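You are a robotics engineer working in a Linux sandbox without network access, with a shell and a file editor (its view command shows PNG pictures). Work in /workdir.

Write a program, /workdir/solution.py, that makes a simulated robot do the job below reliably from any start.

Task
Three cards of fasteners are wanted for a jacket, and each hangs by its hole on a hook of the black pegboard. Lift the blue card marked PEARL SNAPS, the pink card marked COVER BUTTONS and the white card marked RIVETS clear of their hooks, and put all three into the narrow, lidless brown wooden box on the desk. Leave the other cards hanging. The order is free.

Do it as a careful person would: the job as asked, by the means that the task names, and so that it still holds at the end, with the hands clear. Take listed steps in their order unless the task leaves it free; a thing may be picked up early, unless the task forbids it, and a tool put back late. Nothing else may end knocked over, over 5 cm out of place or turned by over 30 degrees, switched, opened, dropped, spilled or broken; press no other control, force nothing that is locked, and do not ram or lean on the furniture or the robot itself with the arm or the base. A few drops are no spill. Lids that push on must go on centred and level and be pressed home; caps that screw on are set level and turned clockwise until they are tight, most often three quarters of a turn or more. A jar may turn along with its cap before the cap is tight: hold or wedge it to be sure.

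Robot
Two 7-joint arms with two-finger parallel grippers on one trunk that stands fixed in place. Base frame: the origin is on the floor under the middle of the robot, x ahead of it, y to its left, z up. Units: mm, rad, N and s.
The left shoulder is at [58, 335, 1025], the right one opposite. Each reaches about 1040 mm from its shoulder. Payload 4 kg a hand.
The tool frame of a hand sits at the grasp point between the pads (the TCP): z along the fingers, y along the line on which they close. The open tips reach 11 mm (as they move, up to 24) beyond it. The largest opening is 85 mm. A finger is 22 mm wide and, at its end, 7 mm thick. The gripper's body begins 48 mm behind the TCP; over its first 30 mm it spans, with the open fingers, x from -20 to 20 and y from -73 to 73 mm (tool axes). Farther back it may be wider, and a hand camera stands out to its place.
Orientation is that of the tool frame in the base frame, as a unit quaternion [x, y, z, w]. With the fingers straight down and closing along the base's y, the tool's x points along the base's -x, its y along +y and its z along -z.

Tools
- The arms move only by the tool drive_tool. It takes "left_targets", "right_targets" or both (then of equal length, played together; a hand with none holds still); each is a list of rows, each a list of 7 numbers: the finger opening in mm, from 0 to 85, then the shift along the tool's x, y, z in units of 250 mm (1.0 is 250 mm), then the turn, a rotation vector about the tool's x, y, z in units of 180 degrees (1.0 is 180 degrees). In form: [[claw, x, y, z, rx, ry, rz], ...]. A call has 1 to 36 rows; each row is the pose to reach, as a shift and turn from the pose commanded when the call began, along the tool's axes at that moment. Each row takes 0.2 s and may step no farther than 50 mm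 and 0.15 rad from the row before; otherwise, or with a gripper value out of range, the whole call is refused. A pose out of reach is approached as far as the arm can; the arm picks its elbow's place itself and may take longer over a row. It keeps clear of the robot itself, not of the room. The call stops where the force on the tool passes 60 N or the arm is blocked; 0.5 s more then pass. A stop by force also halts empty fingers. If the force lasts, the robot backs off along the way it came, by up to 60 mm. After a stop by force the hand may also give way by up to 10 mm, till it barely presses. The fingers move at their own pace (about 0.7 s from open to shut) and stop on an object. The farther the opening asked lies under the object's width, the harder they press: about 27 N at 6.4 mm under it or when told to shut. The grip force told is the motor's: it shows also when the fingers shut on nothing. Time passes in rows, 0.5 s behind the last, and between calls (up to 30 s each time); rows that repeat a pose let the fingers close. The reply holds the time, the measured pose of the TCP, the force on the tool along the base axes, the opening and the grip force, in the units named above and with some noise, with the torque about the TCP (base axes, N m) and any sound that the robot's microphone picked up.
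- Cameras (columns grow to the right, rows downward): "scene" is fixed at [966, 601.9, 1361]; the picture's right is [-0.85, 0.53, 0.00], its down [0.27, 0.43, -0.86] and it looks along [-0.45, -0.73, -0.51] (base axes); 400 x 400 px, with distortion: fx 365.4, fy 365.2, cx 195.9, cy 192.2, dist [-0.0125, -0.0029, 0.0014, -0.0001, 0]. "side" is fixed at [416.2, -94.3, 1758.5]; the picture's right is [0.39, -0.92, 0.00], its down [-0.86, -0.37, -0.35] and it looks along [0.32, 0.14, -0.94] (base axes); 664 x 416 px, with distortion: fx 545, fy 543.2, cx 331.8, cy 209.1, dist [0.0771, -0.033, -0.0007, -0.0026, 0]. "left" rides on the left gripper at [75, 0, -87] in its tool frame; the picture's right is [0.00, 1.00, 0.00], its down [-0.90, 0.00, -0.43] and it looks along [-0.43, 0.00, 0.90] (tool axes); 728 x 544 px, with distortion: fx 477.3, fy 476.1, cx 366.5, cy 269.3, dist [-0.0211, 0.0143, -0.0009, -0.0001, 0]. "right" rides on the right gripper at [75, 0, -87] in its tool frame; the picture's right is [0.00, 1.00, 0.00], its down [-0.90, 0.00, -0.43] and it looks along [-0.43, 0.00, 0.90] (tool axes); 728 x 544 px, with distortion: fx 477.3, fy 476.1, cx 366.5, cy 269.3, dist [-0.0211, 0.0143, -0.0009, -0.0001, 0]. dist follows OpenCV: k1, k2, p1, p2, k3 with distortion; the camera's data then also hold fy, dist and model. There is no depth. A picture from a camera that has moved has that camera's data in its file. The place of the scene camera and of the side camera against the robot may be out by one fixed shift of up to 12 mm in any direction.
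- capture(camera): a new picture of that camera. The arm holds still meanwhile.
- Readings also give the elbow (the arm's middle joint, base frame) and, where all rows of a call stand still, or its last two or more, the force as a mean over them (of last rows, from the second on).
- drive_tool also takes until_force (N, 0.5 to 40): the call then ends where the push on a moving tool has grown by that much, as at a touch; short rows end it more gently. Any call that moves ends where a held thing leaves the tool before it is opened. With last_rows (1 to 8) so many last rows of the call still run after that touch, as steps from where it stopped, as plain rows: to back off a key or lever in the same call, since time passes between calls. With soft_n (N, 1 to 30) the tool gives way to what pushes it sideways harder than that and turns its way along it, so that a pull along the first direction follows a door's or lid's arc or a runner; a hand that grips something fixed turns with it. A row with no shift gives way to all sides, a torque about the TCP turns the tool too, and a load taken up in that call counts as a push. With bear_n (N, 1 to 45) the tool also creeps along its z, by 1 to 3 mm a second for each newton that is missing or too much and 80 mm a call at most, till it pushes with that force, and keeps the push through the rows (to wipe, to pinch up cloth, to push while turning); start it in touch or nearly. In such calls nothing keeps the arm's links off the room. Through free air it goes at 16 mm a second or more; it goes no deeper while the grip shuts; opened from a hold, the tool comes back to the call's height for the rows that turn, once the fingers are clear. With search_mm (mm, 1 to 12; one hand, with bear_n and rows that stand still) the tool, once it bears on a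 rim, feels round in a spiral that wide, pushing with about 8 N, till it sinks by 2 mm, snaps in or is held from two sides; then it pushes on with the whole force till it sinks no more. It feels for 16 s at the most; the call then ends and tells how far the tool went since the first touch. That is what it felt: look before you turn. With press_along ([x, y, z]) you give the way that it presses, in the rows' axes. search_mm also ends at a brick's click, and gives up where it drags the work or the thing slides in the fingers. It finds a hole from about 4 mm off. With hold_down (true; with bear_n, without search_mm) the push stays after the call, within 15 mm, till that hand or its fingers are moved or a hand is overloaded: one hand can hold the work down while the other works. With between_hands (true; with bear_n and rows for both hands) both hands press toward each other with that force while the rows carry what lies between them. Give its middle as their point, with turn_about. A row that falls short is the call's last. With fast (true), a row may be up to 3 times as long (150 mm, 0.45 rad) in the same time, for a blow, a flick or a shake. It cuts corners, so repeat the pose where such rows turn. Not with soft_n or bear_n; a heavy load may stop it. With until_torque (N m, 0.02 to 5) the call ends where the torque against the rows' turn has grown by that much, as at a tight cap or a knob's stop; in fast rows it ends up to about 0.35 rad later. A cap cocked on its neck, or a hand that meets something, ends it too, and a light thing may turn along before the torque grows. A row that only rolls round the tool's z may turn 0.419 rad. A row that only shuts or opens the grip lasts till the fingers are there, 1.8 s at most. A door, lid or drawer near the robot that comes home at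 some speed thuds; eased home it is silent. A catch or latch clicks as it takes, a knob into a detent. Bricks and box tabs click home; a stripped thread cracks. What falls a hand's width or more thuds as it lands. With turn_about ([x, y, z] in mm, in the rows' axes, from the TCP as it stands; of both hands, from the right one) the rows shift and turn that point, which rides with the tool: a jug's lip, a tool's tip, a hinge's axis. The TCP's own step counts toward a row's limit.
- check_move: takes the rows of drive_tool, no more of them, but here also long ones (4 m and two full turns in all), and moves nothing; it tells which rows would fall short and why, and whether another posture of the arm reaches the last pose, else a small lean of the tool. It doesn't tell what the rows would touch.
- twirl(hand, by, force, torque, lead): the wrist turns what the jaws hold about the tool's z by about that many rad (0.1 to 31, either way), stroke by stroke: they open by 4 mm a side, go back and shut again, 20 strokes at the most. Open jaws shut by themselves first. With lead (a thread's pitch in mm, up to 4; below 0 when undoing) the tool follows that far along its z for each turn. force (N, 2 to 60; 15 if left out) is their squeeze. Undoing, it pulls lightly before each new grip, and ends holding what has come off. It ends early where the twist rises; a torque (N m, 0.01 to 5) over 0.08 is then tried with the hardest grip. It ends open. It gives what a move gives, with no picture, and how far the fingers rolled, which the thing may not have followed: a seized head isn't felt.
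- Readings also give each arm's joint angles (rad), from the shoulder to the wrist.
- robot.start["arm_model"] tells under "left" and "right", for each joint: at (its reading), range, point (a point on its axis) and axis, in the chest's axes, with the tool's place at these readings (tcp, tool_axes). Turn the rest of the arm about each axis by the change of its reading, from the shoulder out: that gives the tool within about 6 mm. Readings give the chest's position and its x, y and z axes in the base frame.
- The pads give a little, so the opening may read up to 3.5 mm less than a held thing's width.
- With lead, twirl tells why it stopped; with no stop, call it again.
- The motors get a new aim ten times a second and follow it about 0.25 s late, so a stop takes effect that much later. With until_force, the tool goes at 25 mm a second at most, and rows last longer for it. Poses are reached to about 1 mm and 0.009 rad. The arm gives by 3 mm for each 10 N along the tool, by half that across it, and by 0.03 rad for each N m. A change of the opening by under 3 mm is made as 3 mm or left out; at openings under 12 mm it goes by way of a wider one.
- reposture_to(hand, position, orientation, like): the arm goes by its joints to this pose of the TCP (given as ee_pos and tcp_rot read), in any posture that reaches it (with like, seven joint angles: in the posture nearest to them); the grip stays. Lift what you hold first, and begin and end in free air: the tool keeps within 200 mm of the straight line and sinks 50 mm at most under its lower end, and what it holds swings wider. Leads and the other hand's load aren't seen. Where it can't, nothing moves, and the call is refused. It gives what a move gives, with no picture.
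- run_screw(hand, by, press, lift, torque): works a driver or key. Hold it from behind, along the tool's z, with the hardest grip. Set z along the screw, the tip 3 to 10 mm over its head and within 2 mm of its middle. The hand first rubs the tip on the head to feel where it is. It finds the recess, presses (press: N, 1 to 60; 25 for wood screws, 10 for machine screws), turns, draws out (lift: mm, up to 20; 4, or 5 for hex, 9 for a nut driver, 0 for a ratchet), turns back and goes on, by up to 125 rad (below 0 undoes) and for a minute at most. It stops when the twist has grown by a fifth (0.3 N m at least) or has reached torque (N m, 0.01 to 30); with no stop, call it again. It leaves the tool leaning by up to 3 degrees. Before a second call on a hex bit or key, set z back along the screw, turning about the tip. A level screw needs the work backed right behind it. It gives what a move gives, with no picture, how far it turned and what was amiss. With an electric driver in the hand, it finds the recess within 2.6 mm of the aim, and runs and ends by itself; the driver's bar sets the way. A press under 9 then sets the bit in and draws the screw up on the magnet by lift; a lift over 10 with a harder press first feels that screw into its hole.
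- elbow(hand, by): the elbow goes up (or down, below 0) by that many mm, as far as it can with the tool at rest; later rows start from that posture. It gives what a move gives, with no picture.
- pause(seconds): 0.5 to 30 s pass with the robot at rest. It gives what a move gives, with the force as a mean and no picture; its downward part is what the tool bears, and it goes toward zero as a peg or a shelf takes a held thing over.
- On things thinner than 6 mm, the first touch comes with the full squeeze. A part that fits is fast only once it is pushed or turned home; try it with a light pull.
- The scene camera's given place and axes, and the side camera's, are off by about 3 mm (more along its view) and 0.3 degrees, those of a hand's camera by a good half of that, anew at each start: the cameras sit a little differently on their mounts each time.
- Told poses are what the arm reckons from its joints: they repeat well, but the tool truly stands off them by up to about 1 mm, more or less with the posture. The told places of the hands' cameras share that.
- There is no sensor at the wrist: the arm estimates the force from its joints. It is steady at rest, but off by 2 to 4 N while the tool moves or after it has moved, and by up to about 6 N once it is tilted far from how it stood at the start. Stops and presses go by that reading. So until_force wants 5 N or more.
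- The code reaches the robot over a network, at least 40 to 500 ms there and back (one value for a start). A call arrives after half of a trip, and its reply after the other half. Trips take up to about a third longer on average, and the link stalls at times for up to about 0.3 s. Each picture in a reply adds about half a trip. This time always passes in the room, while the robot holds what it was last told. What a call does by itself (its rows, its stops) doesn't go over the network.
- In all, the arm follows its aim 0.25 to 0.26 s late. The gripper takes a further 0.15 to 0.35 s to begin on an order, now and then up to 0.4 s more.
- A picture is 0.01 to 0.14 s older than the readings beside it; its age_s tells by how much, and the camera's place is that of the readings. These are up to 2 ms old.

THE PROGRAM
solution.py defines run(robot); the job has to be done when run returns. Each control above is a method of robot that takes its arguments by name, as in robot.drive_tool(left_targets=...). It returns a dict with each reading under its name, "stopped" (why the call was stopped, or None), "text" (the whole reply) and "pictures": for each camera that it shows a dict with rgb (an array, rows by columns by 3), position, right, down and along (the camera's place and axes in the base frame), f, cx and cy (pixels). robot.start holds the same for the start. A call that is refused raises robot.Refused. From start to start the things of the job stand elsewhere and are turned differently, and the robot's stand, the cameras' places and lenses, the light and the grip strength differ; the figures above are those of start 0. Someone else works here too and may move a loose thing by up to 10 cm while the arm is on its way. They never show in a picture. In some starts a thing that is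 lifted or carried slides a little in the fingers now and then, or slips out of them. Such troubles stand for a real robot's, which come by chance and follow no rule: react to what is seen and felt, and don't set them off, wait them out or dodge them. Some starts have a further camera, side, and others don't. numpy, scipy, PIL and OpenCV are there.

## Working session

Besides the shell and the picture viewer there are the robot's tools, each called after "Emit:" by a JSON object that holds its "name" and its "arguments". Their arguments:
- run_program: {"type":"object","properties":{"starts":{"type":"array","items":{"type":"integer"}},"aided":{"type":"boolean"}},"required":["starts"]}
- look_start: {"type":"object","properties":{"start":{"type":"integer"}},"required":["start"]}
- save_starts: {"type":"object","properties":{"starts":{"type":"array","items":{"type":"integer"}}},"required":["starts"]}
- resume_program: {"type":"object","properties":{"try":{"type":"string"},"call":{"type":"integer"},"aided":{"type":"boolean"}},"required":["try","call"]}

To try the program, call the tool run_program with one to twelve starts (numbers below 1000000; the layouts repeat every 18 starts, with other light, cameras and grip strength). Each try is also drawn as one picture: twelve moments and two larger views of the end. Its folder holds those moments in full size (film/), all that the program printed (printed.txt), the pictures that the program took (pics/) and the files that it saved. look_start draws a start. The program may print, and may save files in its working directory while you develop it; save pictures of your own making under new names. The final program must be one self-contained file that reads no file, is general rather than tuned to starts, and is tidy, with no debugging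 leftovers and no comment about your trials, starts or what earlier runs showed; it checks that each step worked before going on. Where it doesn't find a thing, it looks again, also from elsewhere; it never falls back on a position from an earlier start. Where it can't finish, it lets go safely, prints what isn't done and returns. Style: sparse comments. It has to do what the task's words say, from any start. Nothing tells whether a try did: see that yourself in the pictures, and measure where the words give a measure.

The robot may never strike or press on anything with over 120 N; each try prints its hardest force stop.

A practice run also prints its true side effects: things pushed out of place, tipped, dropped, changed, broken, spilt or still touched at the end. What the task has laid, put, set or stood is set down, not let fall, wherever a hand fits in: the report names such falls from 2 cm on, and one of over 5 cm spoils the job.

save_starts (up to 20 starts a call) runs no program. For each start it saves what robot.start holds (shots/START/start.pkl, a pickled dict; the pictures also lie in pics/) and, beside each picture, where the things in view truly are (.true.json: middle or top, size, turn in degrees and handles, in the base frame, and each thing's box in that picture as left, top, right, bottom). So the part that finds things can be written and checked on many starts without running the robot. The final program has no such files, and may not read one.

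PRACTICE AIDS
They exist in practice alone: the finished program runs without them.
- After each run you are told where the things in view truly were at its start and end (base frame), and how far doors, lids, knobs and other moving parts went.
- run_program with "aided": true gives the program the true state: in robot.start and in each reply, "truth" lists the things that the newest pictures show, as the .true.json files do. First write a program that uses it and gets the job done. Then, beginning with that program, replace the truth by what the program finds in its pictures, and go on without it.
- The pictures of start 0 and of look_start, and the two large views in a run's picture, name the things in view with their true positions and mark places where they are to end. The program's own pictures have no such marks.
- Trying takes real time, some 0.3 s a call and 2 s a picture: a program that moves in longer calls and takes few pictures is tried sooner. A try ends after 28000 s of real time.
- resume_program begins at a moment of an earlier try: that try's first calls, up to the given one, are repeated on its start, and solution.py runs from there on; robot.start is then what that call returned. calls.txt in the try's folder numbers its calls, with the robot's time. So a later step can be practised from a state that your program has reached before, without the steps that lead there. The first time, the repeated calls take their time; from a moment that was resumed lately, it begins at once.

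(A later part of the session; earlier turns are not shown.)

```bash
cd /workdir; cat src/d_find.py src/e_box.py src/e_fallen.py src/z_debug.py build.py; ls runs/044_start5006 runs/044_start5006/*/ | head -80
```

```text
def finger_outline(_eye):
    """The edges of the wide open fingers that the hand's own camera sees, in the tool frame."""
    edges = []
    for s in (-1, 1):
        edges += edge([11, s * 49.25, -24], [11, s * 49.25, 4], [0, s, 0], 3, 1)
        edges += edge([11, s * 44.15, -24], [11, s * 44.15, 4], [0, -s, 0], 3, 1)
        edges += edge([11, s * 44.6, -26.5], [11, s * 48.8, -26.5], [0, 0, -1], 3, 1)
        edges += edge([9, s * 42.6, -26.5], [-5, s * 42.6, -26.5], [0, 0, -1], 1)
        edges += edge([-11, s * 42.6, -18], [-11, s * 42.6, 4], [-1, 0, 0], 2)
    return edges


def mount_error(picture, tool):
    """How far a hand's camera sits from its told place (tool axes), going by the wide open fingers."""
    view = View(picture)
    view.image = np.log(view.image + 0.12)
    seen = fit([view], finger_outline, tool, [shift(a) for a in tool.R.T], (2, 1, 0.5, 0.25, 0.12))
    return -tool.to_local(seen.p)


# ---------------------------------------------------------------- cards

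def card_outline(eye, sign=1):
    edges = []
    for axis, pieces in ((0, 6), (1, 4)):
        for s in (-1, 1):
            across, along = s * np.eye(3)[axis], np.eye(3)[1 - axis] * (CARD[1 - axis] - 3)
            back = (eye @ across > CARD[axis]) == (eye[2] > 0)
            middle = across * CARD + [0, 0, -CARD[2] if back else CARD[2]]
            edges += edge(middle - along, middle + along, across, pieces, sign)
    return edges


def upright(normal):
    """The axes of a card or board that faces this way: right, up, out."""
    return axes(normal * [1, 1, 0], np.cross(UP, normal))


def fit_hanging(views, pose, sizes=(3, 2, 1, 0.5, 0.25)):
    depth = unit(pose.p - views[0].eye.p)
    across = axes(depth, UP).T[:2]
    moves = [shift(across[0]), shift(across[1]), shift(2.5 * depth), spin(UP, 30)]
    return fit(views, card_outline, pose, moves, sizes)


def card_from_corners(view, corners):
    """The upright card whose corners are seen at these pixels, or None if no card looks like that."""
    middle = corners.mean(axis=0)
    ray = view.ray(middle)
    place = view.eye.p + ray * view.focal[0] * math.sqrt(3 * CARD[0] * CARD[1] / cv2.contourArea(corners))
    model = CARD * [[-1, -1, 0], [-1, 1, 0], [1, 1, 0], [1, -1, 0]]

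    def posed(q):
        return Pose(q[:3], turn(UP, q[3]) @ upright(-ray))

    rough = view.project(posed([*place, 0] * np.ones(4)).to_world(model))
    rings = [np.roll(ring, k, axis=0) for ring in (corners, corners[::-1]) for k in range(4)]
    ring = min(rings, key=lambda r: np.linalg.norm(r - rough))
    best = min((least_squares(lambda q: (view.project(posed(q).to_world(model)) - ring).ravel(), [*place, yaw])
                for yaw in (-30, 30)), key=lambda found: found.cost)
    size = np.linalg.norm(ring[0] - ring[2])
    return posed(best.x) if np.abs(best.fun).max() < 1.5 + 0.015 * size and abs(best.x[3]) < 68 else None


def find_cards(view):
    """The upright cards that stand out from a dark ground in one view."""
    bright = np.where(view.hidden, 0, cv2.GaussianBlur(view.rgb, (0, 0), 0.8).max(axis=2))
    found = []
    for level in (75, 105, 140, 175):
        mask = cv2.morphologyEx((bright > level).astype(np.uint8), cv2.MORPH_OPEN, np.ones((3, 3), np.uint8))
        for contour in cv2.findContours(mask, cv2.RETR_LIST, cv2.CHAIN_APPROX_SIMPLE)[0]:
            hull = cv2.convexHull(contour).astype(np.float32)
            area = cv2.contourArea(hull)
            if area < 500 or len(hull) < 4 or cv2.contourArea(contour) < 0.85 * area:
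                continue
            corners = cv2.approxPolyDP(hull, 0.03 * cv2.arcLength(hull, True), True)[:, 0]
            if len(corners) != 4 or any(cv2.pointPolygonTest(hull, view.project(c.p), False) > 0 for c in found):
                continue
            pose = card_from_corners(view, corners)
            if pose is None or not 120 < np.linalg.norm(pose.p - view.eye.p) < 1200:
                continue
            pose = fit_hanging([view], pose, (2, 1.5, 1, 0.5))
            share, seen = support(view, card_outline, pose, 0.25, 2)
            if share >= 0.8 and seen >= 14:
                found.append(pose)
    return found


def fit_held(view, tool, held):
    """Where a pinched card sits in the tool frame, or None if the view doesn't show it there."""
    def outline(eye):
        return card_outline(eye, 0)

    x, y, z = tool.R.T
    guesses = [Pose(held.p, turn([0, 1, 0], deg) @ held.R) for deg in (0, -20, 20)]
    fits = [fit([view], outline, tool @ guess, [shift(x), shift(z), spin(y, 50)], (4, 3, 2, 1, 0.5), 0.3)
            for guess in guesses]
    (share, seen), pose = max(((support(view, outline, pose, 0.12), pose) for pose in fits), key=lambda f: f[0])
    return tool.inverse() @ pose if share >= 0.75 and seen >= 10 else None


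def has_colour(view, card, name):
    face = view.flatten(card, CARD[:2] - 4, 3).reshape(-1, 3)
    face = face[~np.isnan(face[:, 0])]
    if len(face) < 40:
        return False
    red, green, blue = rgb = np.median(face, axis=0)
    return {"blue": blue > 1.06 * red,
            "pink": red > 1.05 * green and green > 0.5 * red and green - blue < 0.6 * (red - green),
            "white": min(rgb) > 0.68 * max(rgb)}[name]


def lettering(title, width):
    """A picture of the title in bold capitals, this many pixels wide, light on dark."""
    sheet = np.zeros((120, 80 * len(title) + 40), np.uint8)
    x = 20
    for letter in title:
        cv2.putText(sheet, letter, (x, 90), cv2.FONT_HERSHEY_SIMPLEX, 3, 255, 11, cv2.LINE_AA)
        x += 26 if letter == " " else cv2.getTextSize(letter, cv2.FONT_HERSHEY_SIMPLEX, 3, 5)[0][0]
    x, y, w, h = cv2.boundingRect(sheet)
    return cv2.resize(sheet[y:y + h, x:x + w], (width, round(0.95 * h * width / w)), interpolation=cv2.INTER_AREA)


def title_match(view, pose, title):
    """How well the words at the head of a card match the title, up to 1."""
    head = pose @ Pose(np.array([0, 34.5, CARD[2]]), turn([1, 0, 0], 180))
    ink = -view.flatten(head, (36, 11), 1 / 3).mean(axis=2)
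    if np.isnan(ink).any():
        return 0.0

    def strokes(image):
        return cv2.GaussianBlur(image - image.mean(axis=1, keepdims=True), (0, 0), 1.5)

    return max(cv2.matchTemplate(strokes(ink)[:, 3:-3], strokes(lettering(title, width).astype(np.float32)),
                                 cv2.TM_CCOEFF_NORMED).max() for width in range(180, 202, 3))


def title_of(view, card, least):
    """The wanted title that a card bears and whose colour it has, or None."""
    return next((title for title, colour in WANTED.items()
                 if has_colour(view, card, colour) and title_match(view, card, title) > least), None)


def board_behind(views, card, R):
    """The plane behind a card on which the pegboard's holes agree between two views, or None."""
    def agreement(plane):
        return likeness(views, plane, (230, 150), 2, 0.72)

    plane = max((Pose(card.p - R[:, 2] * depth, R) for depth in np.arange(6, HOOK_LENGTH, 2.0)), key=agreement)
    for size in (1.0, 0.5):
        plane = max((Pose(plane.p + plane.R[:, 2] * size * i, turn(UP, 0.4 * size * j) @ plane.R)
                     for i in (-1, 0, 1) for j in (-1, 0, 1)), key=agreement)
    return plane if agreement(plane) > 0.4 else None


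# ---------------------------------------------------------------- the box

def box_outline(eye):
    """The near walls' inner edges, which count double, and both edges and the feet of the far walls."""
    inner, rim, floor = BOX - WALL, BOX[2] - 0.8, WALL - BOX[2] + 2
    edges = []
    for axis, pieces in ((0, 4), (1, 8)):
        for s in (-1, 1):
            across, along = s * np.eye(3)[axis], np.eye(3)[1 - axis] * (inner[1 - axis] - 2)

            def line(out, z, sign=0):
                return edge(across * out + UP * z - along, across * out + UP * z + along, -across, pieces, sign)

            if eye @ across > inner[axis] - 4:
                edges += 2 * line(inner[axis] + 0.5, rim)
                continue
            edges += line(BOX[axis] - 0.5, rim) + line(inner[axis] - 2, rim, 1)
            for piece in line(inner[axis], floor):
                at_rim = piece[0] + (eye - piece[0]) * (rim - floor) / (eye[2] - floor)
                if np.all(np.abs(at_rim[:, :2]) < inner[:2]) and np.all(at_rim @ across > 3 - inner[axis]):
                    edges.append(piece)
    return edges


def fit_box(view, pose):
    along, across, turning = shift(pose.R[:, 0]), shift(pose.R[:, 1]), spin(UP, 70)
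    for moves in ([across, turning], [along], [across, turning]):
        pose = fit([view], box_outline, pose, moves, [1.4], 0.1)
    return fit([view], box_outline, pose, [along, across, turning], (1, 0.5), 0.15)


def box_score(view, pose):
    """How well a view bears out a box here, up to 1: crisp edges, and wood all round the rim."""
    corners = (BOX - [WALL / 2, WALL / 2, 0]) * [[-1, -1, 1], [1, -1, 1], [1, 1, 1], [-1, 1, 1]]
    colours = view.sample(pose.to_world([np.linspace(corners[i - 1], corners[i], 20) for i in range(4)]))
    colours = colours[~np.isnan(colours[..., 0])]
    if len(colours) < 40:
        return 0.0
    crisp = np.mean([support(view, box_outline, pose, least)[0] for least in (0.02, 0.04, 0.08)])
    return crisp * wooden(colours).mean()


def wooden(colours):
    red, green, blue = np.moveaxis(colours, -1, 0)
    return (red > 1.12 * green) & (green > 1.12 * blue) & (red > 0.25)


def box_guesses(view, around, radius, count):
    """The likeliest places of the box with its middle at the height of around, best first."""
    step, found = 3.0, []
    for yaw in range(0, 180, 4):
        plane = Pose(around + UP * BOX[2], turn(UP, yaw))
        image = view.flatten(plane, radius + BOX[:2] + 15, step)
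        grey = np.log(image.mean(axis=2) + 0.2)
        wood = np.where(np.isnan(grey), 0.7, wooden(image))
        eye = plane.to_local(view.eye.p)
        place = np.meshgrid(*((np.arange(n) - n // 2) * step for n in grey.shape[::-1]))
        score, brown = 0, 0
        for axis in (0, 1):
            window = [1, 1]
            window[1 - axis] = round(2 * (BOX[1 - axis] - WALL) / step) | 1

            def at(values, out):
                return np.roll(values, -round(out / step), axis=1 - axis)

            rise = np.nan_to_num(np.clip(at(grey, step) - at(grey, -step), -0.3, 0.3))
            rise, timber = cv2.blur(rise, window), cv2.blur(wood, window)
            for s in (-1, 1):
                near = s * (eye[axis] - place[axis]) > BOX[axis] - WALL
                lip = np.where(near, at(rise, s * (BOX[axis] - WALL)), at(rise, s * BOX[axis]))
                score += np.sqrt(np.abs(lip))
                brown += at(timber, s * (BOX[axis] - WALL / 2)) / 4
        middle = np.nan_to_num(grey, nan=np.nanmedian(grey))
        hollow = cv2.blur(middle, (65, 29)) * 65 * 29 - cv2.blur(middle, (57, 23)) * 57 * 23
        hollow = hollow / (65 * 29 - 57 * 23) - cv2.blur(middle, (49, 17))
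        score = (score + 2 * np.minimum(np.abs(hollow), 0.3)) * brown ** 2 * (np.hypot(*place) < radius)
        for _ in range(2):
            _, best, _, (i, j) = cv2.minMaxLoc(score)
            found.append((best, Pose(around + plane.R @ [place[0][j, i], place[1][j, i], 0], plane.R)))
            cv2.circle(score, (i, j), 8, 0, -1)
    guesses = []
    for _, pose in sorted(found, key=lambda f: -f[0]):
        if len(guesses) < count and all(box_moved(pose, other) > 20 for other in guesses):
            guesses.append(pose)
    return guesses


def box_moved(a, b):
    """How far the ends of the box lie apart between two poses."""
    return np.linalg.norm(a.p - b.p) + BOX[0] * abs(a.R[:, 0] @ b.R[:, 1])


def find_box(view, near, radius):
    """The box's pose within radius of the pose near, and its score."""
    fits = [fit_box(view, guess) for guess in [near] + box_guesses(view, near.p, radius, 4)]
    return max(((pose, box_score(view, pose)) for pose in fits), key=lambda found: found[1])


def box_unmoved(before, now, box):
    """Whether two views from one place show an end of the box just the same."""
    ends = [Pose(box.to_world([s * (BOX[0] - 15), 0, BOX[2]]), box.R) for s in (-1, 1)]
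    trace("unmoved?", *[likeness([before, now], end, (36, 60), 1.5) for end in ends])  # DEBUG
    return max(likeness([before, now], end, (36, 60), 1.5) for end in ends) > 0.75


def tint_inside(view, box):
    """The shares of red and of blue, against green, in what lies uppermost in the box."""
    colours = view.flatten(box.shifted(-5 * UP), (55, 22), 3).reshape(-1, 3)
    return np.nanmedian(colours[:, [0, 2]] / (colours[:, [1]] + 0.01), axis=0)
# ---------------------------------------------------------------- a card that has fallen

class Desk:
    """Views from above, laid flat on the desk: x runs to the right along the pegboard, y towards it."""

    HALF, STEP = np.array([320, 280]), 2

    def __init__(self, views, board, box):
        right, _, out = board.R.T
        middle = box.p + out * (self.HALF[1] - board.to_local(box.p)[2])
        self.top = Pose(middle + UP * (DESK_HEIGHT - middle[2]), axes(UP, right))
        self.views, self.box = views, self.top.inverse() @ box
        self.eyes = [self.top.to_local(view.eye.p) for view in views]
        self.x, self.y = (np.arange(-half, half + 1, self.STEP) for half in self.HALF)
        wood = wooden(self.images()).mean(axis=(0, 1))
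        self.edge = self.x[np.argmin(np.gradient(cv2.GaussianBlur(wood, (1, 7), 1.2).ravel()))]

    def images(self):
        return np.array([view.flatten(self.top, self.HALF, self.STEP) for view in self.views])

    def slab(self):
        return block(self.top, [-2000, -2000, -500], [self.edge, 2000, 0])

    def standing(self, card):
        """A block for what stands on the desk where the bare wood beyond the box ends."""
        box = carried(beads([-75, 0, 0], [75, 0, 0], 58), self.top @ self.box)
        for view in self.views:
            view.hide(card_cover(card)).hide(box)
        strip = self.images()[:, :, (self.edge - 190 < self.x) & (self.x < self.edge - 70)]
        covered = (~np.isnan(strip[..., 0]) & ~wooden(strip)).any(axis=0).mean(axis=1) > 0.2
        end = max(self.y[covered & (self.y < self.box.p[1])], default=self.y[0])
        return block(self.top, [-2000, -2000, 0], [self.edge - 40, end, 140])

    def votes(self, image, colour):
        """1 where the image has this colour, -1 on wood and in the dark, and 0 where it doesn't tell."""
        red, green, blue = np.moveaxis(image, -1, 0)
        card = (blue > 0.75 * green) & (red + blue > 0.8)
        name = np.select([blue > 1.03 * red, red + blue > 2.19 * green], ["blue", "pink"], "white")
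        votes = np.select([np.isnan(red) | (self.x > self.edge), card], [0, name == colour], -1)
        return cv2.GaussianBlur(votes.astype(np.float32), (0, 0), 2)

    def in_sight(self, points, eye):
        """Which points the box's walls don't hide from the eye."""
        points, eye = self.box.to_local(points), self.box.to_local(eye)
        below = np.maximum(BOX[2] - points[..., 2:], 0)
        to_rim = (eye - points)[..., :2] * below / (eye[2] - points[..., 2:])
        beyond = np.array([(np.abs(points[..., :2] + t * to_rim) - BOX[:2]).max(axis=-1) for t in (0, 0.5, 1)])
        return (below[..., 0] == 0) | (beyond > 0).all(axis=0) | (beyond < -WALL).all(axis=0)

    def unrest(self, points):
        """How far a card with these points floats over the desk or the box, or cuts into them."""
        local = self.box.to_local(points)
        beyond = (np.abs(local[..., :2]) - BOX[:2]).max(axis=-1)
        in_wall = np.minimum(WALL / 2 - np.abs(beyond + WALL / 2), BOX[2] - local[..., 2])
        low = (points[..., 2] - WALL * (beyond < 0)).min(axis=1)
        on_rim = points[..., 2].min(axis=1) - 2 * BOX[2]
        return np.minimum(np.abs(low - 3), np.abs(on_rim - 2)) + np.maximum(in_wall, 0).sum(axis=1)

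    def find_card(self, colour):
        """The pose in which a card best covers this colour in all views, and how well, up to 1."""
        votes = [self.votes(image, colour) for image in self.images()]
        grid = (np.indices((9, 14, 1)).reshape(3, -1).T - [4, 6.5, 0]) * 2 * CARD / [7, 12, 1]
        inset = (CARD - np.abs(grid))[:, :2].min(axis=1)
        weights = np.select([inset < 0, inset < 10], [-1, 1], 0.4)

        def scores(places, turns):
            points = grid @ turns.as_matrix().transpose(0, 2, 1) + places[:, None]
            total = 0
            for eye, vote in zip(self.eyes, votes):
                flat = (eye + (points - eye) * eye[2] / (eye[2] - points[..., 2:]))[..., :2]
                shown = cv2.remap(vote, np.float32((flat + self.HALF) / self.STEP), None, cv2.INTER_LINEAR)
                total += np.where(self.in_sight(points, eye), shown * weights, 0.3 * np.abs(weights)).sum(axis=1)
            return total / len(votes) / np.abs(weights).sum() - 0.004 * self.unrest(points[:, inset > 0])

        rng, n = np.random.default_rng(0), 6000
        rows, columns = np.nonzero(cv2.erode(votes[0], np.ones((5, 5))) > 0.4)
        if not len(rows):
            return None, 0.0
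        spots = np.column_stack([self.x[columns], self.y[rows], 0 * rows])[rng.integers(len(rows), size=n)]
        places = spots + (self.eyes[0] - spots) * rng.uniform(0, 2.2 * BOX[2], (n, 1)) / self.eyes[0][2]
        turns = Rotation.from_euler("ZXZ", rng.random((n, 3)) ** [1, 2, 1] * [360, 80, 180], degrees=True)
        for size in np.geomspace(14, 0.4, 36):
            parents = np.tile(np.argsort(-scores(places, turns))[:40], 15)
            kicks = rng.normal(0, size, (len(parents), 6)) * np.linspace(0, 1, len(parents))[:, None]
            places, turns = places[parents] + kicks[:, :3], Rotation.from_rotvec(kicks[:, 3:] / 45) * turns[parents]
        return self.top @ Pose(places[0], turns[0].as_matrix()), scores(places[:1], turns[:1])[0]

    def tracks(self, card, blocks):
        """Ways along which a flat card may slide to the edge, the freest and shortest first."""
        x, y, z = self.top.to_local(card.p)
        enough = min(4, clearance(card_balls(card), blocks) - 1)

        def room(track):
            return min(enough, *(clearance(card_balls(pose), blocks) for pose in steps(card, track, 10, 1)))

        tracks = []
        for end in y + np.array(sorted(range(-160, 161, 20), key=abs)):
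            ways = [[(x, y), *via, (self.edge - 12, end)] for via in ([], [(x, end)], [(x - 60, y), (x - 60, end)])]
            tracks.append(max(([Pose(self.top.to_world([*at, z]), card.R) for at in way] for way in ways), key=room))
        return [track for track in sorted(tracks, key=room, reverse=True) if room(track) > -20]


import time as _time
_T = {}
def trace(*a):
    with np.printoptions(precision=2, suppress=True, linewidth=250):
        print('%4.0f' % _time.process_time(), *[round(float(x), 2) if isinstance(x, (float, np.floating)) else x for x in a], file=open('log.txt', 'a'))
def note_truth(job, reply):
    _T.pop('card', None)
    _T['cards'] = []
    _T['all'] = reply.get('truth', [])
    import json; print(json.dumps({'cam': list(reply['pictures']), 'truth': _T['all']}, default=lambda o: np.asarray(o).tolist()), file=open('truth.jsonl', 'a'))
    for t in reply.get('truth', []):
        if t['name'] == 'carved oak box':
            b = Pose(np.array(t['centre']) + [0, 0, .5], turn(UP, t['yaw']))
            if 'box' in _T and box_moved(b, _T['box']) > 2: trace('   TRUE BOX MOVED', _T['box'].p, b.p, box_moved(b, _T['box']))
            _T['box'] = b
        if t['name'] == 'notions card':
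            _T['cards'].append(np.array(t['centre']))
    trace('pic', list(reply['pictures']), list(reply) if 'k' not in _T else ''); _T['k'] = 1
def box_error(job, p):
    if 'box' not in _T: return ''
    b = _T['box']
    return 'err', np.array([*b.to_local(p.p)[:2], np.degrees(np.arcsin(p.R[:, 0] @ b.R[:, 1] * np.sign(p.R[:, 0] @ b.R[:, 0])))])
def card_error(job, card, plane):
    if not _T['cards']: return ''
    c = min(_T['cards'], key=lambda c: np.linalg.norm(c - card.p))
    return 'err', (card.p - c) @ job.board.R
def held_error(job, held):
    if not _T['cards']: return ''
    c = min(_T['cards'], key=lambda c: np.linalg.norm(c - job.hand.pose.p))
    return 'true', job.hand.pose.to_local(c)
def fallen_error(job, card):
    if card is None or not _T['cards']: return ''
    t = min((t for t in _T['all'] if t['name'] == 'notions card'), key=lambda t: np.linalg.norm(t['centre'] - card.p))
    z = card.to_world(CARD * [[-1, -1, 0], [1, -1, 0], [1, 1, 0], [-1, 1, 0]])[:, 2]
    return 'err', (card.p - t['centre']) @ job.board.R, round(z.min()), round(z.max()), t['foot_top_z']
import sys,glob
parts=[open(f).read().strip('\n') for f in sorted(glob.glob('/workdir/src/[a-g]_*.py'))]
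s='\n\n\n'.join(parts)+'\n'
if 'final' in sys.argv: s=''.join(l for l in s.splitlines(True) if '# DEBUG' not in l)
else: s+=open('/workdir/src/z_debug.py').read()
open('/workdir/solution.py','w').write(s)
runs/044_start5006:
calls.txt
film
film.png
log.txt
pics
printed.txt
solution.py
truth.jsonl

runs/044_start5006/film/:
00_0s.png
01_19s.png
02_34s.png
03_52s.png
04_72s.png
05_92s.png
06_104s.png
07_127s.png
08_151s.png
09_178s.png
10_199s.png
11_223s.png

runs/044_start5006/pics/:
000_left.json
000_left.png
000_right.json
000_right.png
000_scene.json
000_scene.png
000_side.json
000_side.png
006_left.json
006_left.png
016_left.json
016_left.png
017_right.json
017_right.png
023_right.json
023_right.png
026_right.json
026_right.png
040_left.json
040_left.png
058_left.json
058_left.png
061_left.json
061_left.png
076_left.json
076_left.png
077_right.json
077_right.png
084_right.json
084_right.png
087_right.json
087_right.png
098_left.json
098_left.png
104_left.json
104_left.png
106_left.json
106_left.png
112_left.json
112_left.png
117_left.json
117_left.png
118_right.json
118_right.png
120_left.json
120_left.png
123_left.json
123_left.png
130_left.json
130_left.png
131_right.json
131_right.png
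136_right.json
136_right.png
139_right.json
```

View /workdir/runs/044_start5006/film.png

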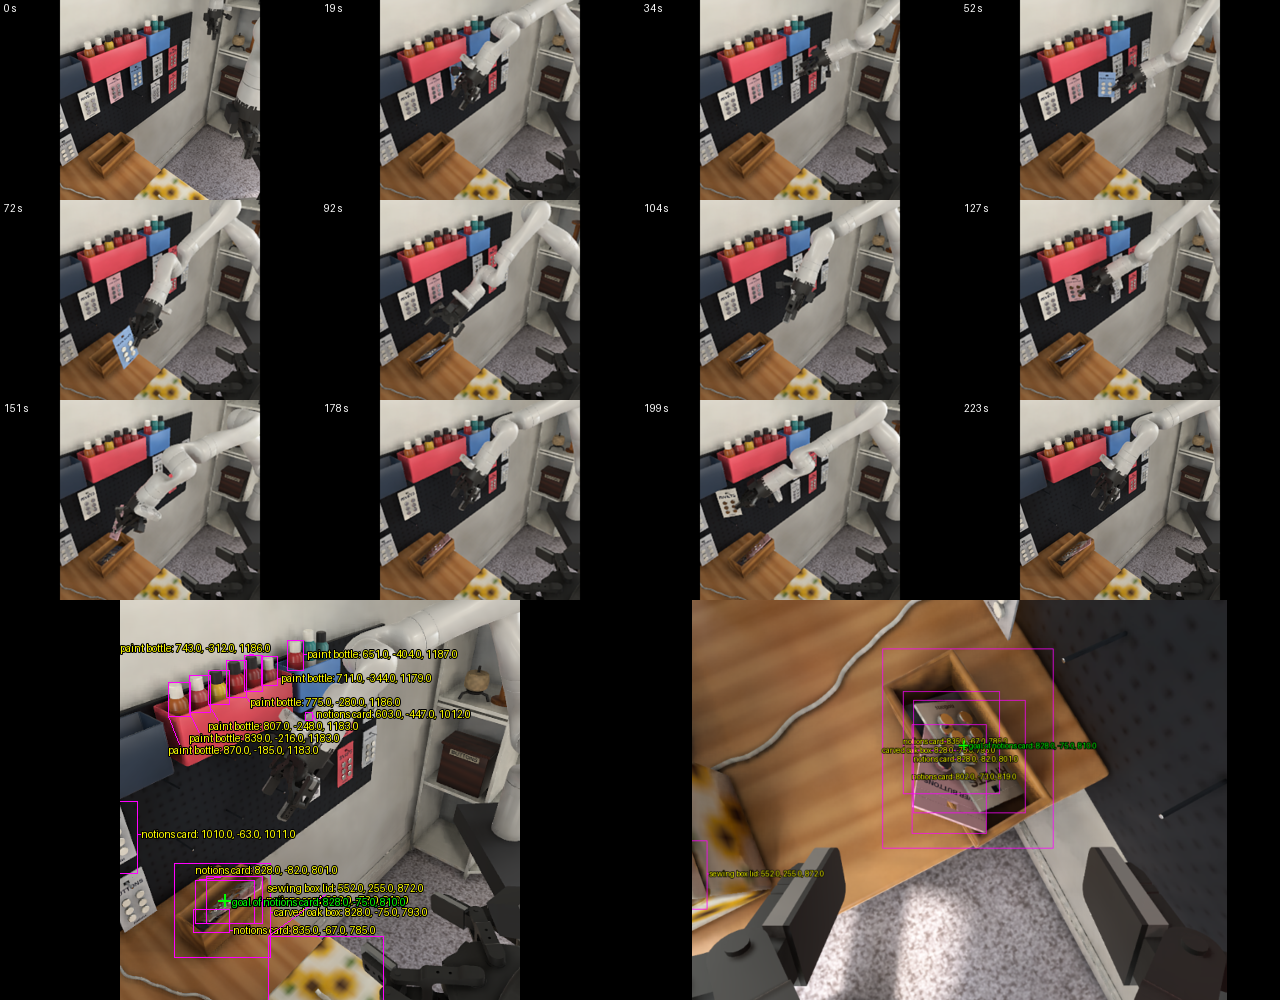

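```bash
cd /workdir; grep -n -B6 -A8 "stopped in row" runs/044_start5006/log.txt | sed -e "s/array//g; s/  */ /g" | cut -c1-230; ls runs/044_start5006/pics/*.png | tr '\n' ' ' | sed 's#runs/044_start5006/pics/##g'; cat dev/mont.py
```

```text
53- 10 elbow right 0.18 [ 0.12 0.83 -0.22 1.49 -2. 0.39 -2.56] (np.float64(0.2264276829448585), np.float64(0.004743641549949362))
54- 10 right 79.9 [812.2 -55.9 937.1] off 0.4 0.003 [-0.02 0.91 -0.43 1.49 -2.54 0.26 -2.75] sw 0.36 [-0.8 -0.4 0.4] 2.9 16.9 
55- 10 elbow right 0.28 [ 0.03 0.89 -0.33 1.5 -2.42 0.29 -2.93] (np.float64(0.6599821217184381), np.float64(0.002666888959739306))
56- 10 pic ['left'] 
57- 10 held None None ('true', ([-30.76, 0.12, 31.88]))
58- 10 unmoved? 0.94 0.91
59: 10 right 86.0 [819.8 -61.5 865.2] off 13.9 0.013 [ 0.02 1.03 -0.33 1.49 -2.55 0.41 -2.73] sw 0.31 [1. 0. 0.6] 2.9 17.0 stopped in row 20 (right hand): the force on the tool changed by as much as was asked; the commanded pose n
60: 10 stopped in row 20 (right hand): the force on the tool changed by as much as was asked; the commanded pose now lies on the row's line, as far along as the tool got
61- 10 TRUE BOX MOVED [826. -74. 793.5] [831. -73. 793.5] 6.76
62- 10 pic ['left'] 
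63- 10 unmoved? 0.85 0.42
64- 10 right 87.2 [818.6 -61.4 865.2] off 1.2 0.012 [ 0.02 1.03 -0.33 1.49 -2.55 0.4 -2.73] sw 0.30 [-0.2 -0.1 0. ] 12.1 0.1 
65- 10 right 89.7 [804. -54.6 895.2] off 1.6 0.015 [ 0.03 0.95 -0.33 1.54 -2.58 0.38 -2.73] sw 0.29 [ 0.3 -0.4 0.5] 12.1 0.1 
66- 10 right 90.8 [794.7 -50.2 948. ] off 0.6 0.014 [ 0.01 0.85 -0.38 1.55 -2.57 0.28 -2.76] sw 0.31 [-0.2 0.3 0.1] 12.1 0.1 
67- 10 lowered True [819.94 -62.67 851.39]
68- 10 right 92.4 [794.9 -50. 948.4] off 0.5 0.015 [ 0.01 0.85 -0.38 1.55 -2.57 0.28 -2.76] sw 0.31 [0.1 0. 0.3] 84.7 0.0 
--
107- 13 elbow right 0.03 [0.56 0.85 0.01 0.88 0.5 0.94 0.84] (np.float64(0.9733056933592656), np.float64(0.006933850124428532))
108- 13 right 141.7 [819.1 -68.5 935.4] off 1.0 0.006 [ 0.4 1.09 -0.02 0.49 0.22 1.19 0.48] sw 0.09 [-0.8 1.7 0.3] 2.9 16.7 
109- 13 pic ['left'] 
110- 14 HACK turned 22
111- 14 held [-16.01 -0. 28.39] [ 0. 0. -0.] ('true', ([-27.34, 0.05, 24.32]))
112- 14 unmoved? 0.94 0.95
113: 14 right 146.6 [829.6 -75.9 855. ] off 7.5 0.012 [ 0.39 1.15 -0.01 0.61 0.23 1. 0.45] sw 0.06 [1. 0.8 2.1] 3.3 16.6 stopped in row 19 (right hand): the force on the tool changed by as much as was asked; the commanded pose now
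114: 14 stopped in row 19 (right hand): the force on the tool changed by as much as was asked; the commanded pose now lies on the row's line, as far along as the tool got
115- 14 TRUE BOX MOVED [831. -73. 793.5] [829. -76. 793.5] 6.92
116- 14 pic ['left'] 
117- 14 unmoved? 0.61 0.54
118- 14 right 148.7 [820. -69.5 929.8] off 1.7 0.004 [ 0.39 1.09 -0.02 0.5 0.22 1.18 0.47] sw 0.09 [-0.2 -0.5 1. ] 3.3 17.3 
119- 14 lowered False [829.32 -75.82 847.47]
120- 14 right 150.7 [ 763.3 -16.7 1007. ] off 1.5 0.011 [ 0.58 0.83 -0. 0.91 0.52 0.95 0.9 ] sw 0.04 [ 0.1 -0.2 0.6] 2.9 17.4 
121- 14 right 152.6 [ 745.2 67.1 1093.9] off 2.1 0.015 [0.73 0.71 0.01 1.08 0.84 0.72 1.23] sw 0.02 [-0.1 0. 0.6] 2.9 17.2 
122- 14 right 154.4 [ 792.1 -50.1 1027.6] off 1.9 0.008 [0.61 0.7 0.12 1.37 1.22 0.41 1.58] sw -0.05 [-0.6 -0.8 0.4] 2.9 16.7 
000_left.png 000_right.png 000_scene.png 000_side.png 006_left.png 016_left.png 017_right.png 023_right.png 026_right.png 040_left.png 058_left.png 061_left.png 076_left.png 077_right.png 084_right.png 087_right.png 098_left.png 104_left.png 106_left.png 112_left.png 117_left.png 118_right.png 120_left.png 123_left.png 130_left.png 131_right.png 136_right.png 139_right.png 149_left.png 154_left.png 156_left.png 163_left.png 164_right.png import sys,cv2,numpy as np
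def mont(fs,cols=2,w=560,out='/workdir/dev/v.png'):
    ims=[]
    for f in fs:
        im=cv2.imread(f) if isinstance(f,str) else f
        h=int(w*.75); s=min(w/im.shape[1],h/im.shape[0]); im=cv2.resize(im,None,fx=s,fy=s,interpolation=cv2.INTER_AREA)
        t=np.zeros((h,w,3),np.uint8); t[:im.shape[0],:im.shape[1]]=im[:h,:w]
        if isinstance(f,str): cv2.putText(t,'/'.join(f.split('/')[-3::2])[:-4],(3,14),0,.45,(0,255,0),1)
        ims.append(t)
    while len(ims)%cols: ims.append(np.zeros_like(ims[0]))
    cv2.imwrite(out,np.vstack([np.hstack(ims[i:i+cols]) for i in range(0,len(ims),cols)]))
if __name__=='__main__': mont(sys.argv[3:],int(sys.argv[1]),int(sys.argv[2]))
```

```bash
cd /workdir; P=runs/044_start5006/pics; python3 dev/mont.py 3 520 $P/104_left.png $P/106_left.png $P/112_left.png $P/120_left.png $P/123_left.png $P/131_right.png $P/130_left.png $P/156_left.png $P/164_right.png; sed -n 119,160p runs/044_start5006/log.txt | sed -e "s/array//g; s/  */ /g" | cut -c1-170
```

```text
 14 lowered False [829.32 -75.82 847.47]
 14 right 150.7 [ 763.3 -16.7 1007. ] off 1.5 0.011 [ 0.58 0.83 -0. 0.91 0.52 0.95 0.9 ] sw 0.04 [ 0.1 -0.2 0.6] 2.9 17.4 
 14 right 152.6 [ 745.2 67.1 1093.9] off 2.1 0.015 [0.73 0.71 0.01 1.08 0.84 0.72 1.23] sw 0.02 [-0.1 0. 0.6] 2.9 17.2 
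 14 right 154.4 [ 792.1 -50.1 1027.6] off 1.9 0.008 [0.61 0.7 0.12 1.37 1.22 0.41 1.58] sw -0.05 [-0.6 -0.8 0.4] 2.9 16.7 
 14 TRUE BOX MOVED [829. -76. 793.5] [828. -75. 793.5] 3.07
 14 pic ['left'] 
 14 held None None ('true', ([-27.58, 0.49, 16.78]))
 14 unmoved? 0.51 0.42
 14 right 156.9 [ 703.6 0.6 1038.4] off 1.2 0.013 [0.71 0.57 0.11 1.47 0.9 0.47 0.96] sw -0.04 [-1. 0.7 0.1] 2.9 17.5 
 14 right 159.0 [ 707.2 -77.5 1043.1] off 1.7 0.010 [0.66 0.52 0.2 1.47 0.55 0.52 0.39] sw -0.09 [-0.7 0.6 0.3] 2.9 16.6 
 14 right 161.0 [ 717.7 -148.5 1044.8] off 1.4 0.013 [ 0.59 0.52 0.3 1.42 0.24 0.6 -0.11] sw -0.14 [-0.7 0.2 -0.4] 2.9 17.1 
 14 pic ['left'] 
 14 pic ['right'] 
 15 box True [826.93 -74.46 793.5 ] 0.82 ('err', ([-0.3 , 1.16, 0.17]))
 15 unmoved? 0.51 0.4
 16 laying Laying(way=-1, side=1, lean_deg=26, tilt_deg=-7, along=12) 77.68
 16 right 164.2 [811.9 -67.2 927.2] off 1.1 0.007 [0.47 1.02 0.1 0.71 0.24 1.01 0.38] sw -0.04 [-0.1 0.4 0.8] 3.3 16.5 
 16 pic ['left'] 
 16 held None None ('true', ([-26.32, 0.24, 17.65]))
 16 unmoved? 0.95 0.92
 16 right 168.6 [820.6 -72.3 851.7] off 7.4 0.008 [0.47 1.09 0.12 0.8 0.26 0.84 0.34] sw -0.06 [0.4 1.7 6.5] 3.3 16.5 
 16 pic ['left'] 
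 16 unmoved? 0.94 0.93
 16 right 170.3 [820.9 -72.6 851.5] off 7.2 0.009 [0.47 1.09 0.12 0.79 0.26 0.84 0.34] sw -0.06 [-0.6 1.2 0.2] 12.1 0.0 
 16 right 172.6 [804.3 -66.1 875.9] off 2.0 0.013 [0.49 1.04 0.11 0.83 0.26 0.88 0.33] sw -0.05 [-0.9 0.9 0.5] 12.1 0.0 
 16 right 173.8 [794.5 -61. 926.7] off 2.0 0.016 [0.5 0.98 0.1 0.79 0.25 0.98 0.35] sw -0.04 [-0.6 -0.7 0.1] 12.1 0.0 
 16 lowered True [820.48 -73.4 844.33]
 16 right 175.3 [794.7 -61.7 928.1] off 1.3 0.012 [0.5 0.97 0.1 0.8 0.25 0.97 0.35] sw -0.04 [-0.4 -0.7 1.3] 85.1 0.0 
 16 right 177.6 [ 703.5 -116. 1039.3] off 1.8 0.011 [ 0.33 0.49 0.02 1.43 -0.05 0.58 0.04] sw 0.01 [-0.1 0.7 0.5] 85.1 0.0 
 16 pic ['left'] 
 16 pic ['right'] 
 17 box True [825.06 -72.65 793.5 ] 0.54 ('err', ([-0.15, 3.76, 0.23]))
 17 unmoved? 0.7 0.91
 17 inside COVER BUTTONS [0.96 1.11] [1.33 0.96]
 17 right 179.5 [ 703.6 -116. 1039.2] off 1.7 0.012 [ 0.33 0.49 0.02 1.43 -0.05 0.59 0.04] sw 0.01 [-0.2 0.6 0.3] 85.1 0.0 
 17 right 181.6 [649.4 -98.4 970.5] off 1.5 0.011 [ 0.47 0.59 -0.02 1.39 0.34 0.83 0.5 ] sw 0.04 [0.2 0.3 0.8] 85.1 0.0 
 17 right 183.6 [676. -99.5 975. ] off 0.9 0.013 [0.65 0.71 0.03 1.28 0.74 1.02 0.9 ] sw 0.01 [-0.7 0.3 0. ] 85.1 0.0 
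 17 right 185.6 [ 741. -46. 1064.3] off 1.5 0.012 [0.87 0.91 0.17 1.03 1.17 1.2 1.31] sw -0.11 [-1.8 0.4 -0.5] 85.1 0.1 
 17 pic ['right'] 
 19 face RIVETS 2 [None, 'RIVETS']
 19 right 188.5 [ 780. -122.5 1055.8] off 1.9 0.012 [0.55 0.65 0.04 1.37 1.19 0.64 1.55] sw -0.00 [-0.2 -0.5 1. ] 85.1 0.2 
 19 pic ['right'] 
```

View /workdir/dev/v.png

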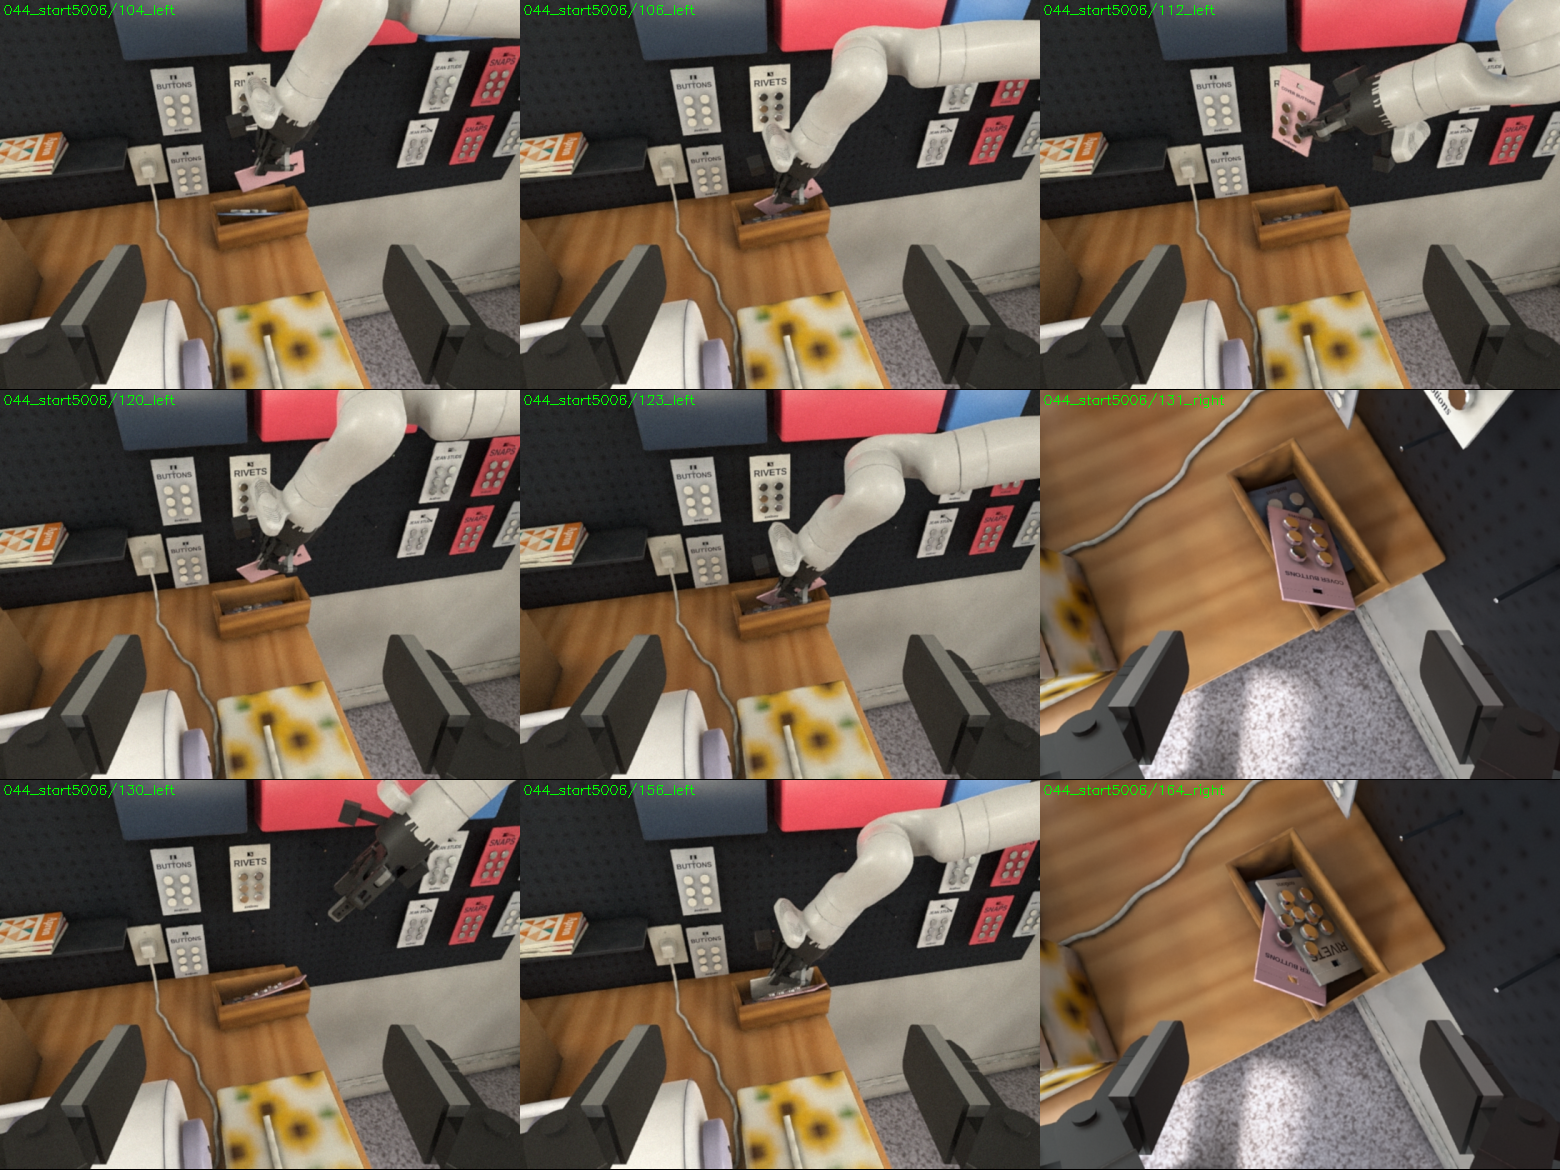

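```bash
cd /workdir; ls runs | tr '\n' ' ' | cut -c1-3000; echo; for d in runs/*/; do if [ -f $d/log.txt ] && ! grep -q "dev only" $d/solution.py; then grep -H " held " $d/log.txt; fi; done | sed -e "s/array//g; s/  */ /g; s#runs/##; s#/log.txt##" | awk '{print}' > /tmp/held.txt; wc -l /tmp/held.txt; grep -c None /tmp/held.txt; tail -70 /tmp/held.txt | cut -c1-150
```

```text
002_start1 003_start0 004_start0 005_start0 006_start5 007_start5 008_start5 009_start0 009_start1 009_start10 009_start13 009_start17 009_start2 009_start7 009_start9 010_start18 010_start19 010_start22 010_start25 010_start27 010_start28 010_start31 010_start35 011_start18 011_start25 012_start19 012_start22 012_start25 012_start27 012_start28 012_start31 013_start25 014_start19 014_start20 014_start22 014_start26 014_start27 014_start28 014_start31 014_start35 016_start44 017_start100 017_start101 017_start102 017_start103 017_start104 017_start105 017_start106 017_start107 017_start108 017_start111 017_start113 017_start114 018_start120 018_start121 021_start1000 021_start1001 021_start1002 021_start1003 021_start1004 021_start1005 021_start1006 021_start1007 021_start1008 021_start1009 021_start1010 021_start1011 022_start1000 023_start500 023_start501 023_start502 023_start504 023_start505 023_start507 024_start500 025_start501 025_start502 025_start505 025_start506 025_start511 025_start514 027_start1000 028_start1000 029_start1000 030_start520 030_start523 030_start526 031_start2000 031_start2001 031_start2002 031_start2003 031_start2004 031_start2005 031_start2006 031_start2007 031_start2008 031_start2009 031_start2010 031_start2011 032_start2008 040_start2008 040_start4019 040_start4034 040_start4077 041_start5000 041_start5001 041_start5002 041_start5003 041_start5004 041_start5005 041_start5006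 041_start5007 041_start5008 041_start5010 041_start5011 042_start5005 042_start5008 043_start5005 044_start5005 044_start5006 044_start5010 

163 /tmp/held.txt
25
017_start105/: 19 held [-22.48 0. 30.83] [-0. 0. 4.01] ('true', ([-24.87, -1.65, 26.77]))
017_start106/: 15 held None None ('true', ([-29.03, 0. , 26.89]))
017_start106/: 16 held [-28.98 0. 28.33] [-0. 0. -1.72] ('true', ([-28.84, 0.01, 26.63]))
017_start106/: 19 held None None ('true', ([-28.05, -0.59, 23.83]))
017_start106/: 19 held [-26.98 0. 25.83] [-0. 0. 2.86] ('true', ([-26.29, 0.62, 23.16]))
017_start106/: 23 held [-27.48 0. 24.83] [-0. 0. 2.87] ('true', ([-27.32, 0.38, 22.29]))
017_start106/: 23 held [-25.48 0. 27.33] [ 0. -0. 3.44] ('true', ([-25.78, -0.02, 25.32]))
017_start107/: 12 held [-33.98 0. 27.83] [-0. -0. -3.44] ('true', ([-32.61, -0.52, 28.25]))
017_start107/: 16 held [-31.48 -0. 24.83] [-0. -0. 2.29] ('true', ([-30.26, 0.39, 25.59]))
017_start107/: 20 held [-30.98 0. 23.83] [0. 0. 2.29] ('true', ([-30.08, 0.04, 24.31]))
017_start108/: 11 held [-26.48 -0. 31.83] [-0. 0. 1.09] ('true', ([-26.53, -0.5 , 28.49]))
017_start108/: 12 held None None ('true', ([-27.56, 0.31, 28.48]))
017_start108/: 16 held [-22.98 0. 33.33] [-0. 0. 7.45] ('true', ([-24.26, 0.23, 29.77]))
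017_start108/: 17 held [-24.48 0. 33.33] [ 0. -0. 0.] ('true', ([-23.22, 0.51, 30.94]))
017_start108/: 21 held [-27.48 -0. 27.83] [-0. 0. 1.72] ('true', ([-27.85, -0.45, 25.09]))
017_start108/: 22 held [-29.48 -0. 28.33] [-0. -0. 0.05] ('true', ([-28.79, 0.05, 24.15]))
017_start111/: 12 held [-26.98 0. 26.33] [ 0. 0. -2.24] ('true', ([-27.65, -0.24, 26.01]))
017_start111/: 13 held None None ('true', ([-30.53, 0.98, 25.8 ]))
017_start111/: 17 held [-25.98 -0. 25.33] [-0. 0. 3.44] ('true', ([-26.33, -0.65, 24.96]))
017_start111/: 17 held None None ('true', ([-28.18, 1.08, 24.95]))
017_start111/: 21 held [-25.48 -0. 24.83] [-0. 0. 3.44] ('true', ([-25.82, -0.61, 23.93]))
017_start111/: 22 held None None ('true', ([-28.48, 1.92, 24.21]))
017_start113/: 11 held [-30.48 -0. 22.33] [-0. 0. -1.67] ('true', ([-29.7 , -0.96, 23.18]))
017_start113/: 12 held [-29.48 -0. 23.83] [0. 0. 0.57] ('true', ([-29.83, 0.17, 23.17]))
017_start113/: 16 held [-26.98 0. 22.83] [ 0. -0. 2.86] ('true', ([-26.58, 0.26, 21.96]))
017_start113/: 17 held [-28.48 0. 24.83] [-0. -0. 2.86] ('true', ([-29.42, 0.6 , 25.81]))
017_start113/: 20 held [-25.98 -0. 23.33] [ 0. -0. 3.44] ('true', ([-26.11, 0.82, 21.87]))
017_start113/: 21 held [-27.48 0. 25.33] [-0. 0. 2.29] ('true', ([-28.13, 0.42, 26.29]))
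017_start114/: 11 held [-31.98 -0. 27.33] [ 0. -0. -3.44] ('true', ([-31.68, -0.8 , 26.93]))
017_start114/: 12 held None None ('true', ([-32.01, 0.43, 31.21]))
017_start114/: 15 held [-28.98 0. 24.83] [ 0. -0. 2.92] ('true', ([-29.12, -0.44, 23.19]))
017_start114/: 16 held [-27.48 0. 24.83] [ 0. -0. -0.57] ('true', ([-28.47, 0.41, 23.83]))
017_start114/: 20 held [-26.48 0. 24.83] [ 0. -0. 2.86] ('true', ([-26.37, 0.46, 23.89]))
017_start114/: 20 held [-24.48 0. 24.33] [ 0. -0. 0.] ('true', ([-25.66, -0.16, 24.09]))
027_start1000/: 12 held [-30.48 0. 30.33] [-0. 0. -2.29] ('true', ([-30.98, 0.48, 28.5 ]))
027_start1000/: 13 held None None ('true', ([-30.76, -0.17, 27.87]))
027_start1000/: 16 held [-26.98 -0. 28.33] [0. 0. 5.16] ('true', ([-27.47, 0.39, 26.22]))
027_start1000/: 17 held [-24.48 0. 29.33] [-0. -0. 2.29] ('true', ([-26.07, -0.27, 27.02]))
027_start1000/: 20 held [-29.98 0. 26.83] [ 0. -0. 2.86] ('true', ([-30.24, 0.76, 24.42]))
027_start1000/: 21 held None None ('true', ([-29.05, 0.67, 24.14]))
040_start2008/: 14 held [-31.48 0. 28.83] [ 0. 0. -2.81] ('true', ([-32.78, 0.59, 30.43]))
040_start2008/: 15 held None None ('true', ([-32.36, -0.34, 30.21]))
040_start2008/: 18 held [-26.48 0. 22.83] [ 0. -0. 2.29] ('true', ([-27.59, 0.34, 24.4 ]))
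040_start2008/: 20 held None None ('true', ([-28.76, -0.54, 24.62]))
040_start2008/: 23 held [-27.48 -0. 21.83] [-0. -0. 3.44] ('true', ([-28.19, 0.75, 22.93]))
040_start2008/: 24 held None None ('true', ([-28.3 , -0.14, 23.12]))
040_start4019/: 16 held [-30.48 0. 27.33] [ 0. 0. -2.24] ('true', ([-32.19, 0.48, 24.39]))
040_start4019/: 17 held [-33.98 0. 27.33] [-0. -0. -0.57] ('true', ([-32.75, 0.87, 26.31]))
040_start4019/: 21 held [-25.98 0. 27.83] [0. 0. 2.29] ('true', ([-27.65, 0.09, 25.49]))
040_start4019/: 23 held [-29.48 0. 27.83] [-0. -0. 0.] ('true', ([-27.77, 0.01, 24.95]))
040_start4019/: 27 held [-25.98 0. 27.33] [-0. 0. 2.87] ('true', ([-27.69, 1.03, 24.41]))
040_start4019/: 28 held [-29.98 0. 26.33] [0. 0. 0.] ('true', ([-28.25, 0.71, 25.02]))
040_start4034/: 12 held [-36.98 0. 34.33] [ 0. -0. -4.01] ('true', ([-34.35, 0.43, 29.52]))
040_start4034/: 13 held None None ('true', ([-34. , -0.04, 29.43]))
040_start4034/: 18 held [-33.48 -0. 29.33] [-0. 0. 1.72] ('true', ([-30.7 , 1.26, 24.16]))
040_start4034/: 19 held None None ('true', ([-30.02, -0.39, 23.93]))
040_start4034/: 24 held [-32.48 -0. 27.83] [0. 0. 2.87] ('true', ([-29.84, 0.99, 23.02]))
040_start4034/: 25 held None None ('true', ([-29.67, -0.02, 22.82]))
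040_start4077/: 10 held [-31.98 0. 27.33] [-0. 0. -3.44] ('true', ([-32.07, -0.23, 27.22]))
040_start4077/: 12 held [-31.48 0. 26.83] [-0. -0. -0.] ('true', ([-31.24, -0.26, 27.92]))
040_start4077/: 16 held [-27.48 -0. 25.33] [-0. -0. 2.29] ('true', ([-27.86, -0.27, 24.08]))
040_start4077/: 18 held [-27.48 -0. 24.33] [ 0. -0. -0.57] ('true', ([-28.04, -0.35, 25.58]))
040_start4077/: 22 held [-28.48 -0. 23.33] [ 0. -0. 3.44] ('true', ([-28.18, -0.4 , 23.74]))
040_start4077/: 23 held [-28.48 -0. 22.33] [-0. 0. -0.] ('true', ([-28.59, -0.44, 22.77]))
042_start5005/: 10 held [-27.48 -0. 29.83] [-0. 0. -2.81] ('true', ([-30.96, 0.3 , 27.86]))
042_start5005/: 15 held [-20.98 0. 29.83] [-0. 0. 5.16] ('true', ([-23.99, 0.98, 28.28]))
042_start5005/: 19 held [-23.98 0. 25.33] [0. 0. 4.01] ('true', ([-26.95, 0.69, 23.46]))
042_start5008/: 10 held [-29.48 -0. 29.33] [-0. 0. -0.57] ('true', ([-29.21, -0.08, 27.5 ]))
042_start5008/: 13 held [-29.48 0. 26.83] [-0. -0. 2.87] ('true', ([-28.95, 0.22, 24.25]))
042_start5008/: 17 held [-27.48 0. 28.33] [ 0. -0. 4.58] ('true', ([-27.7 , 0.35, 26.59]))
```

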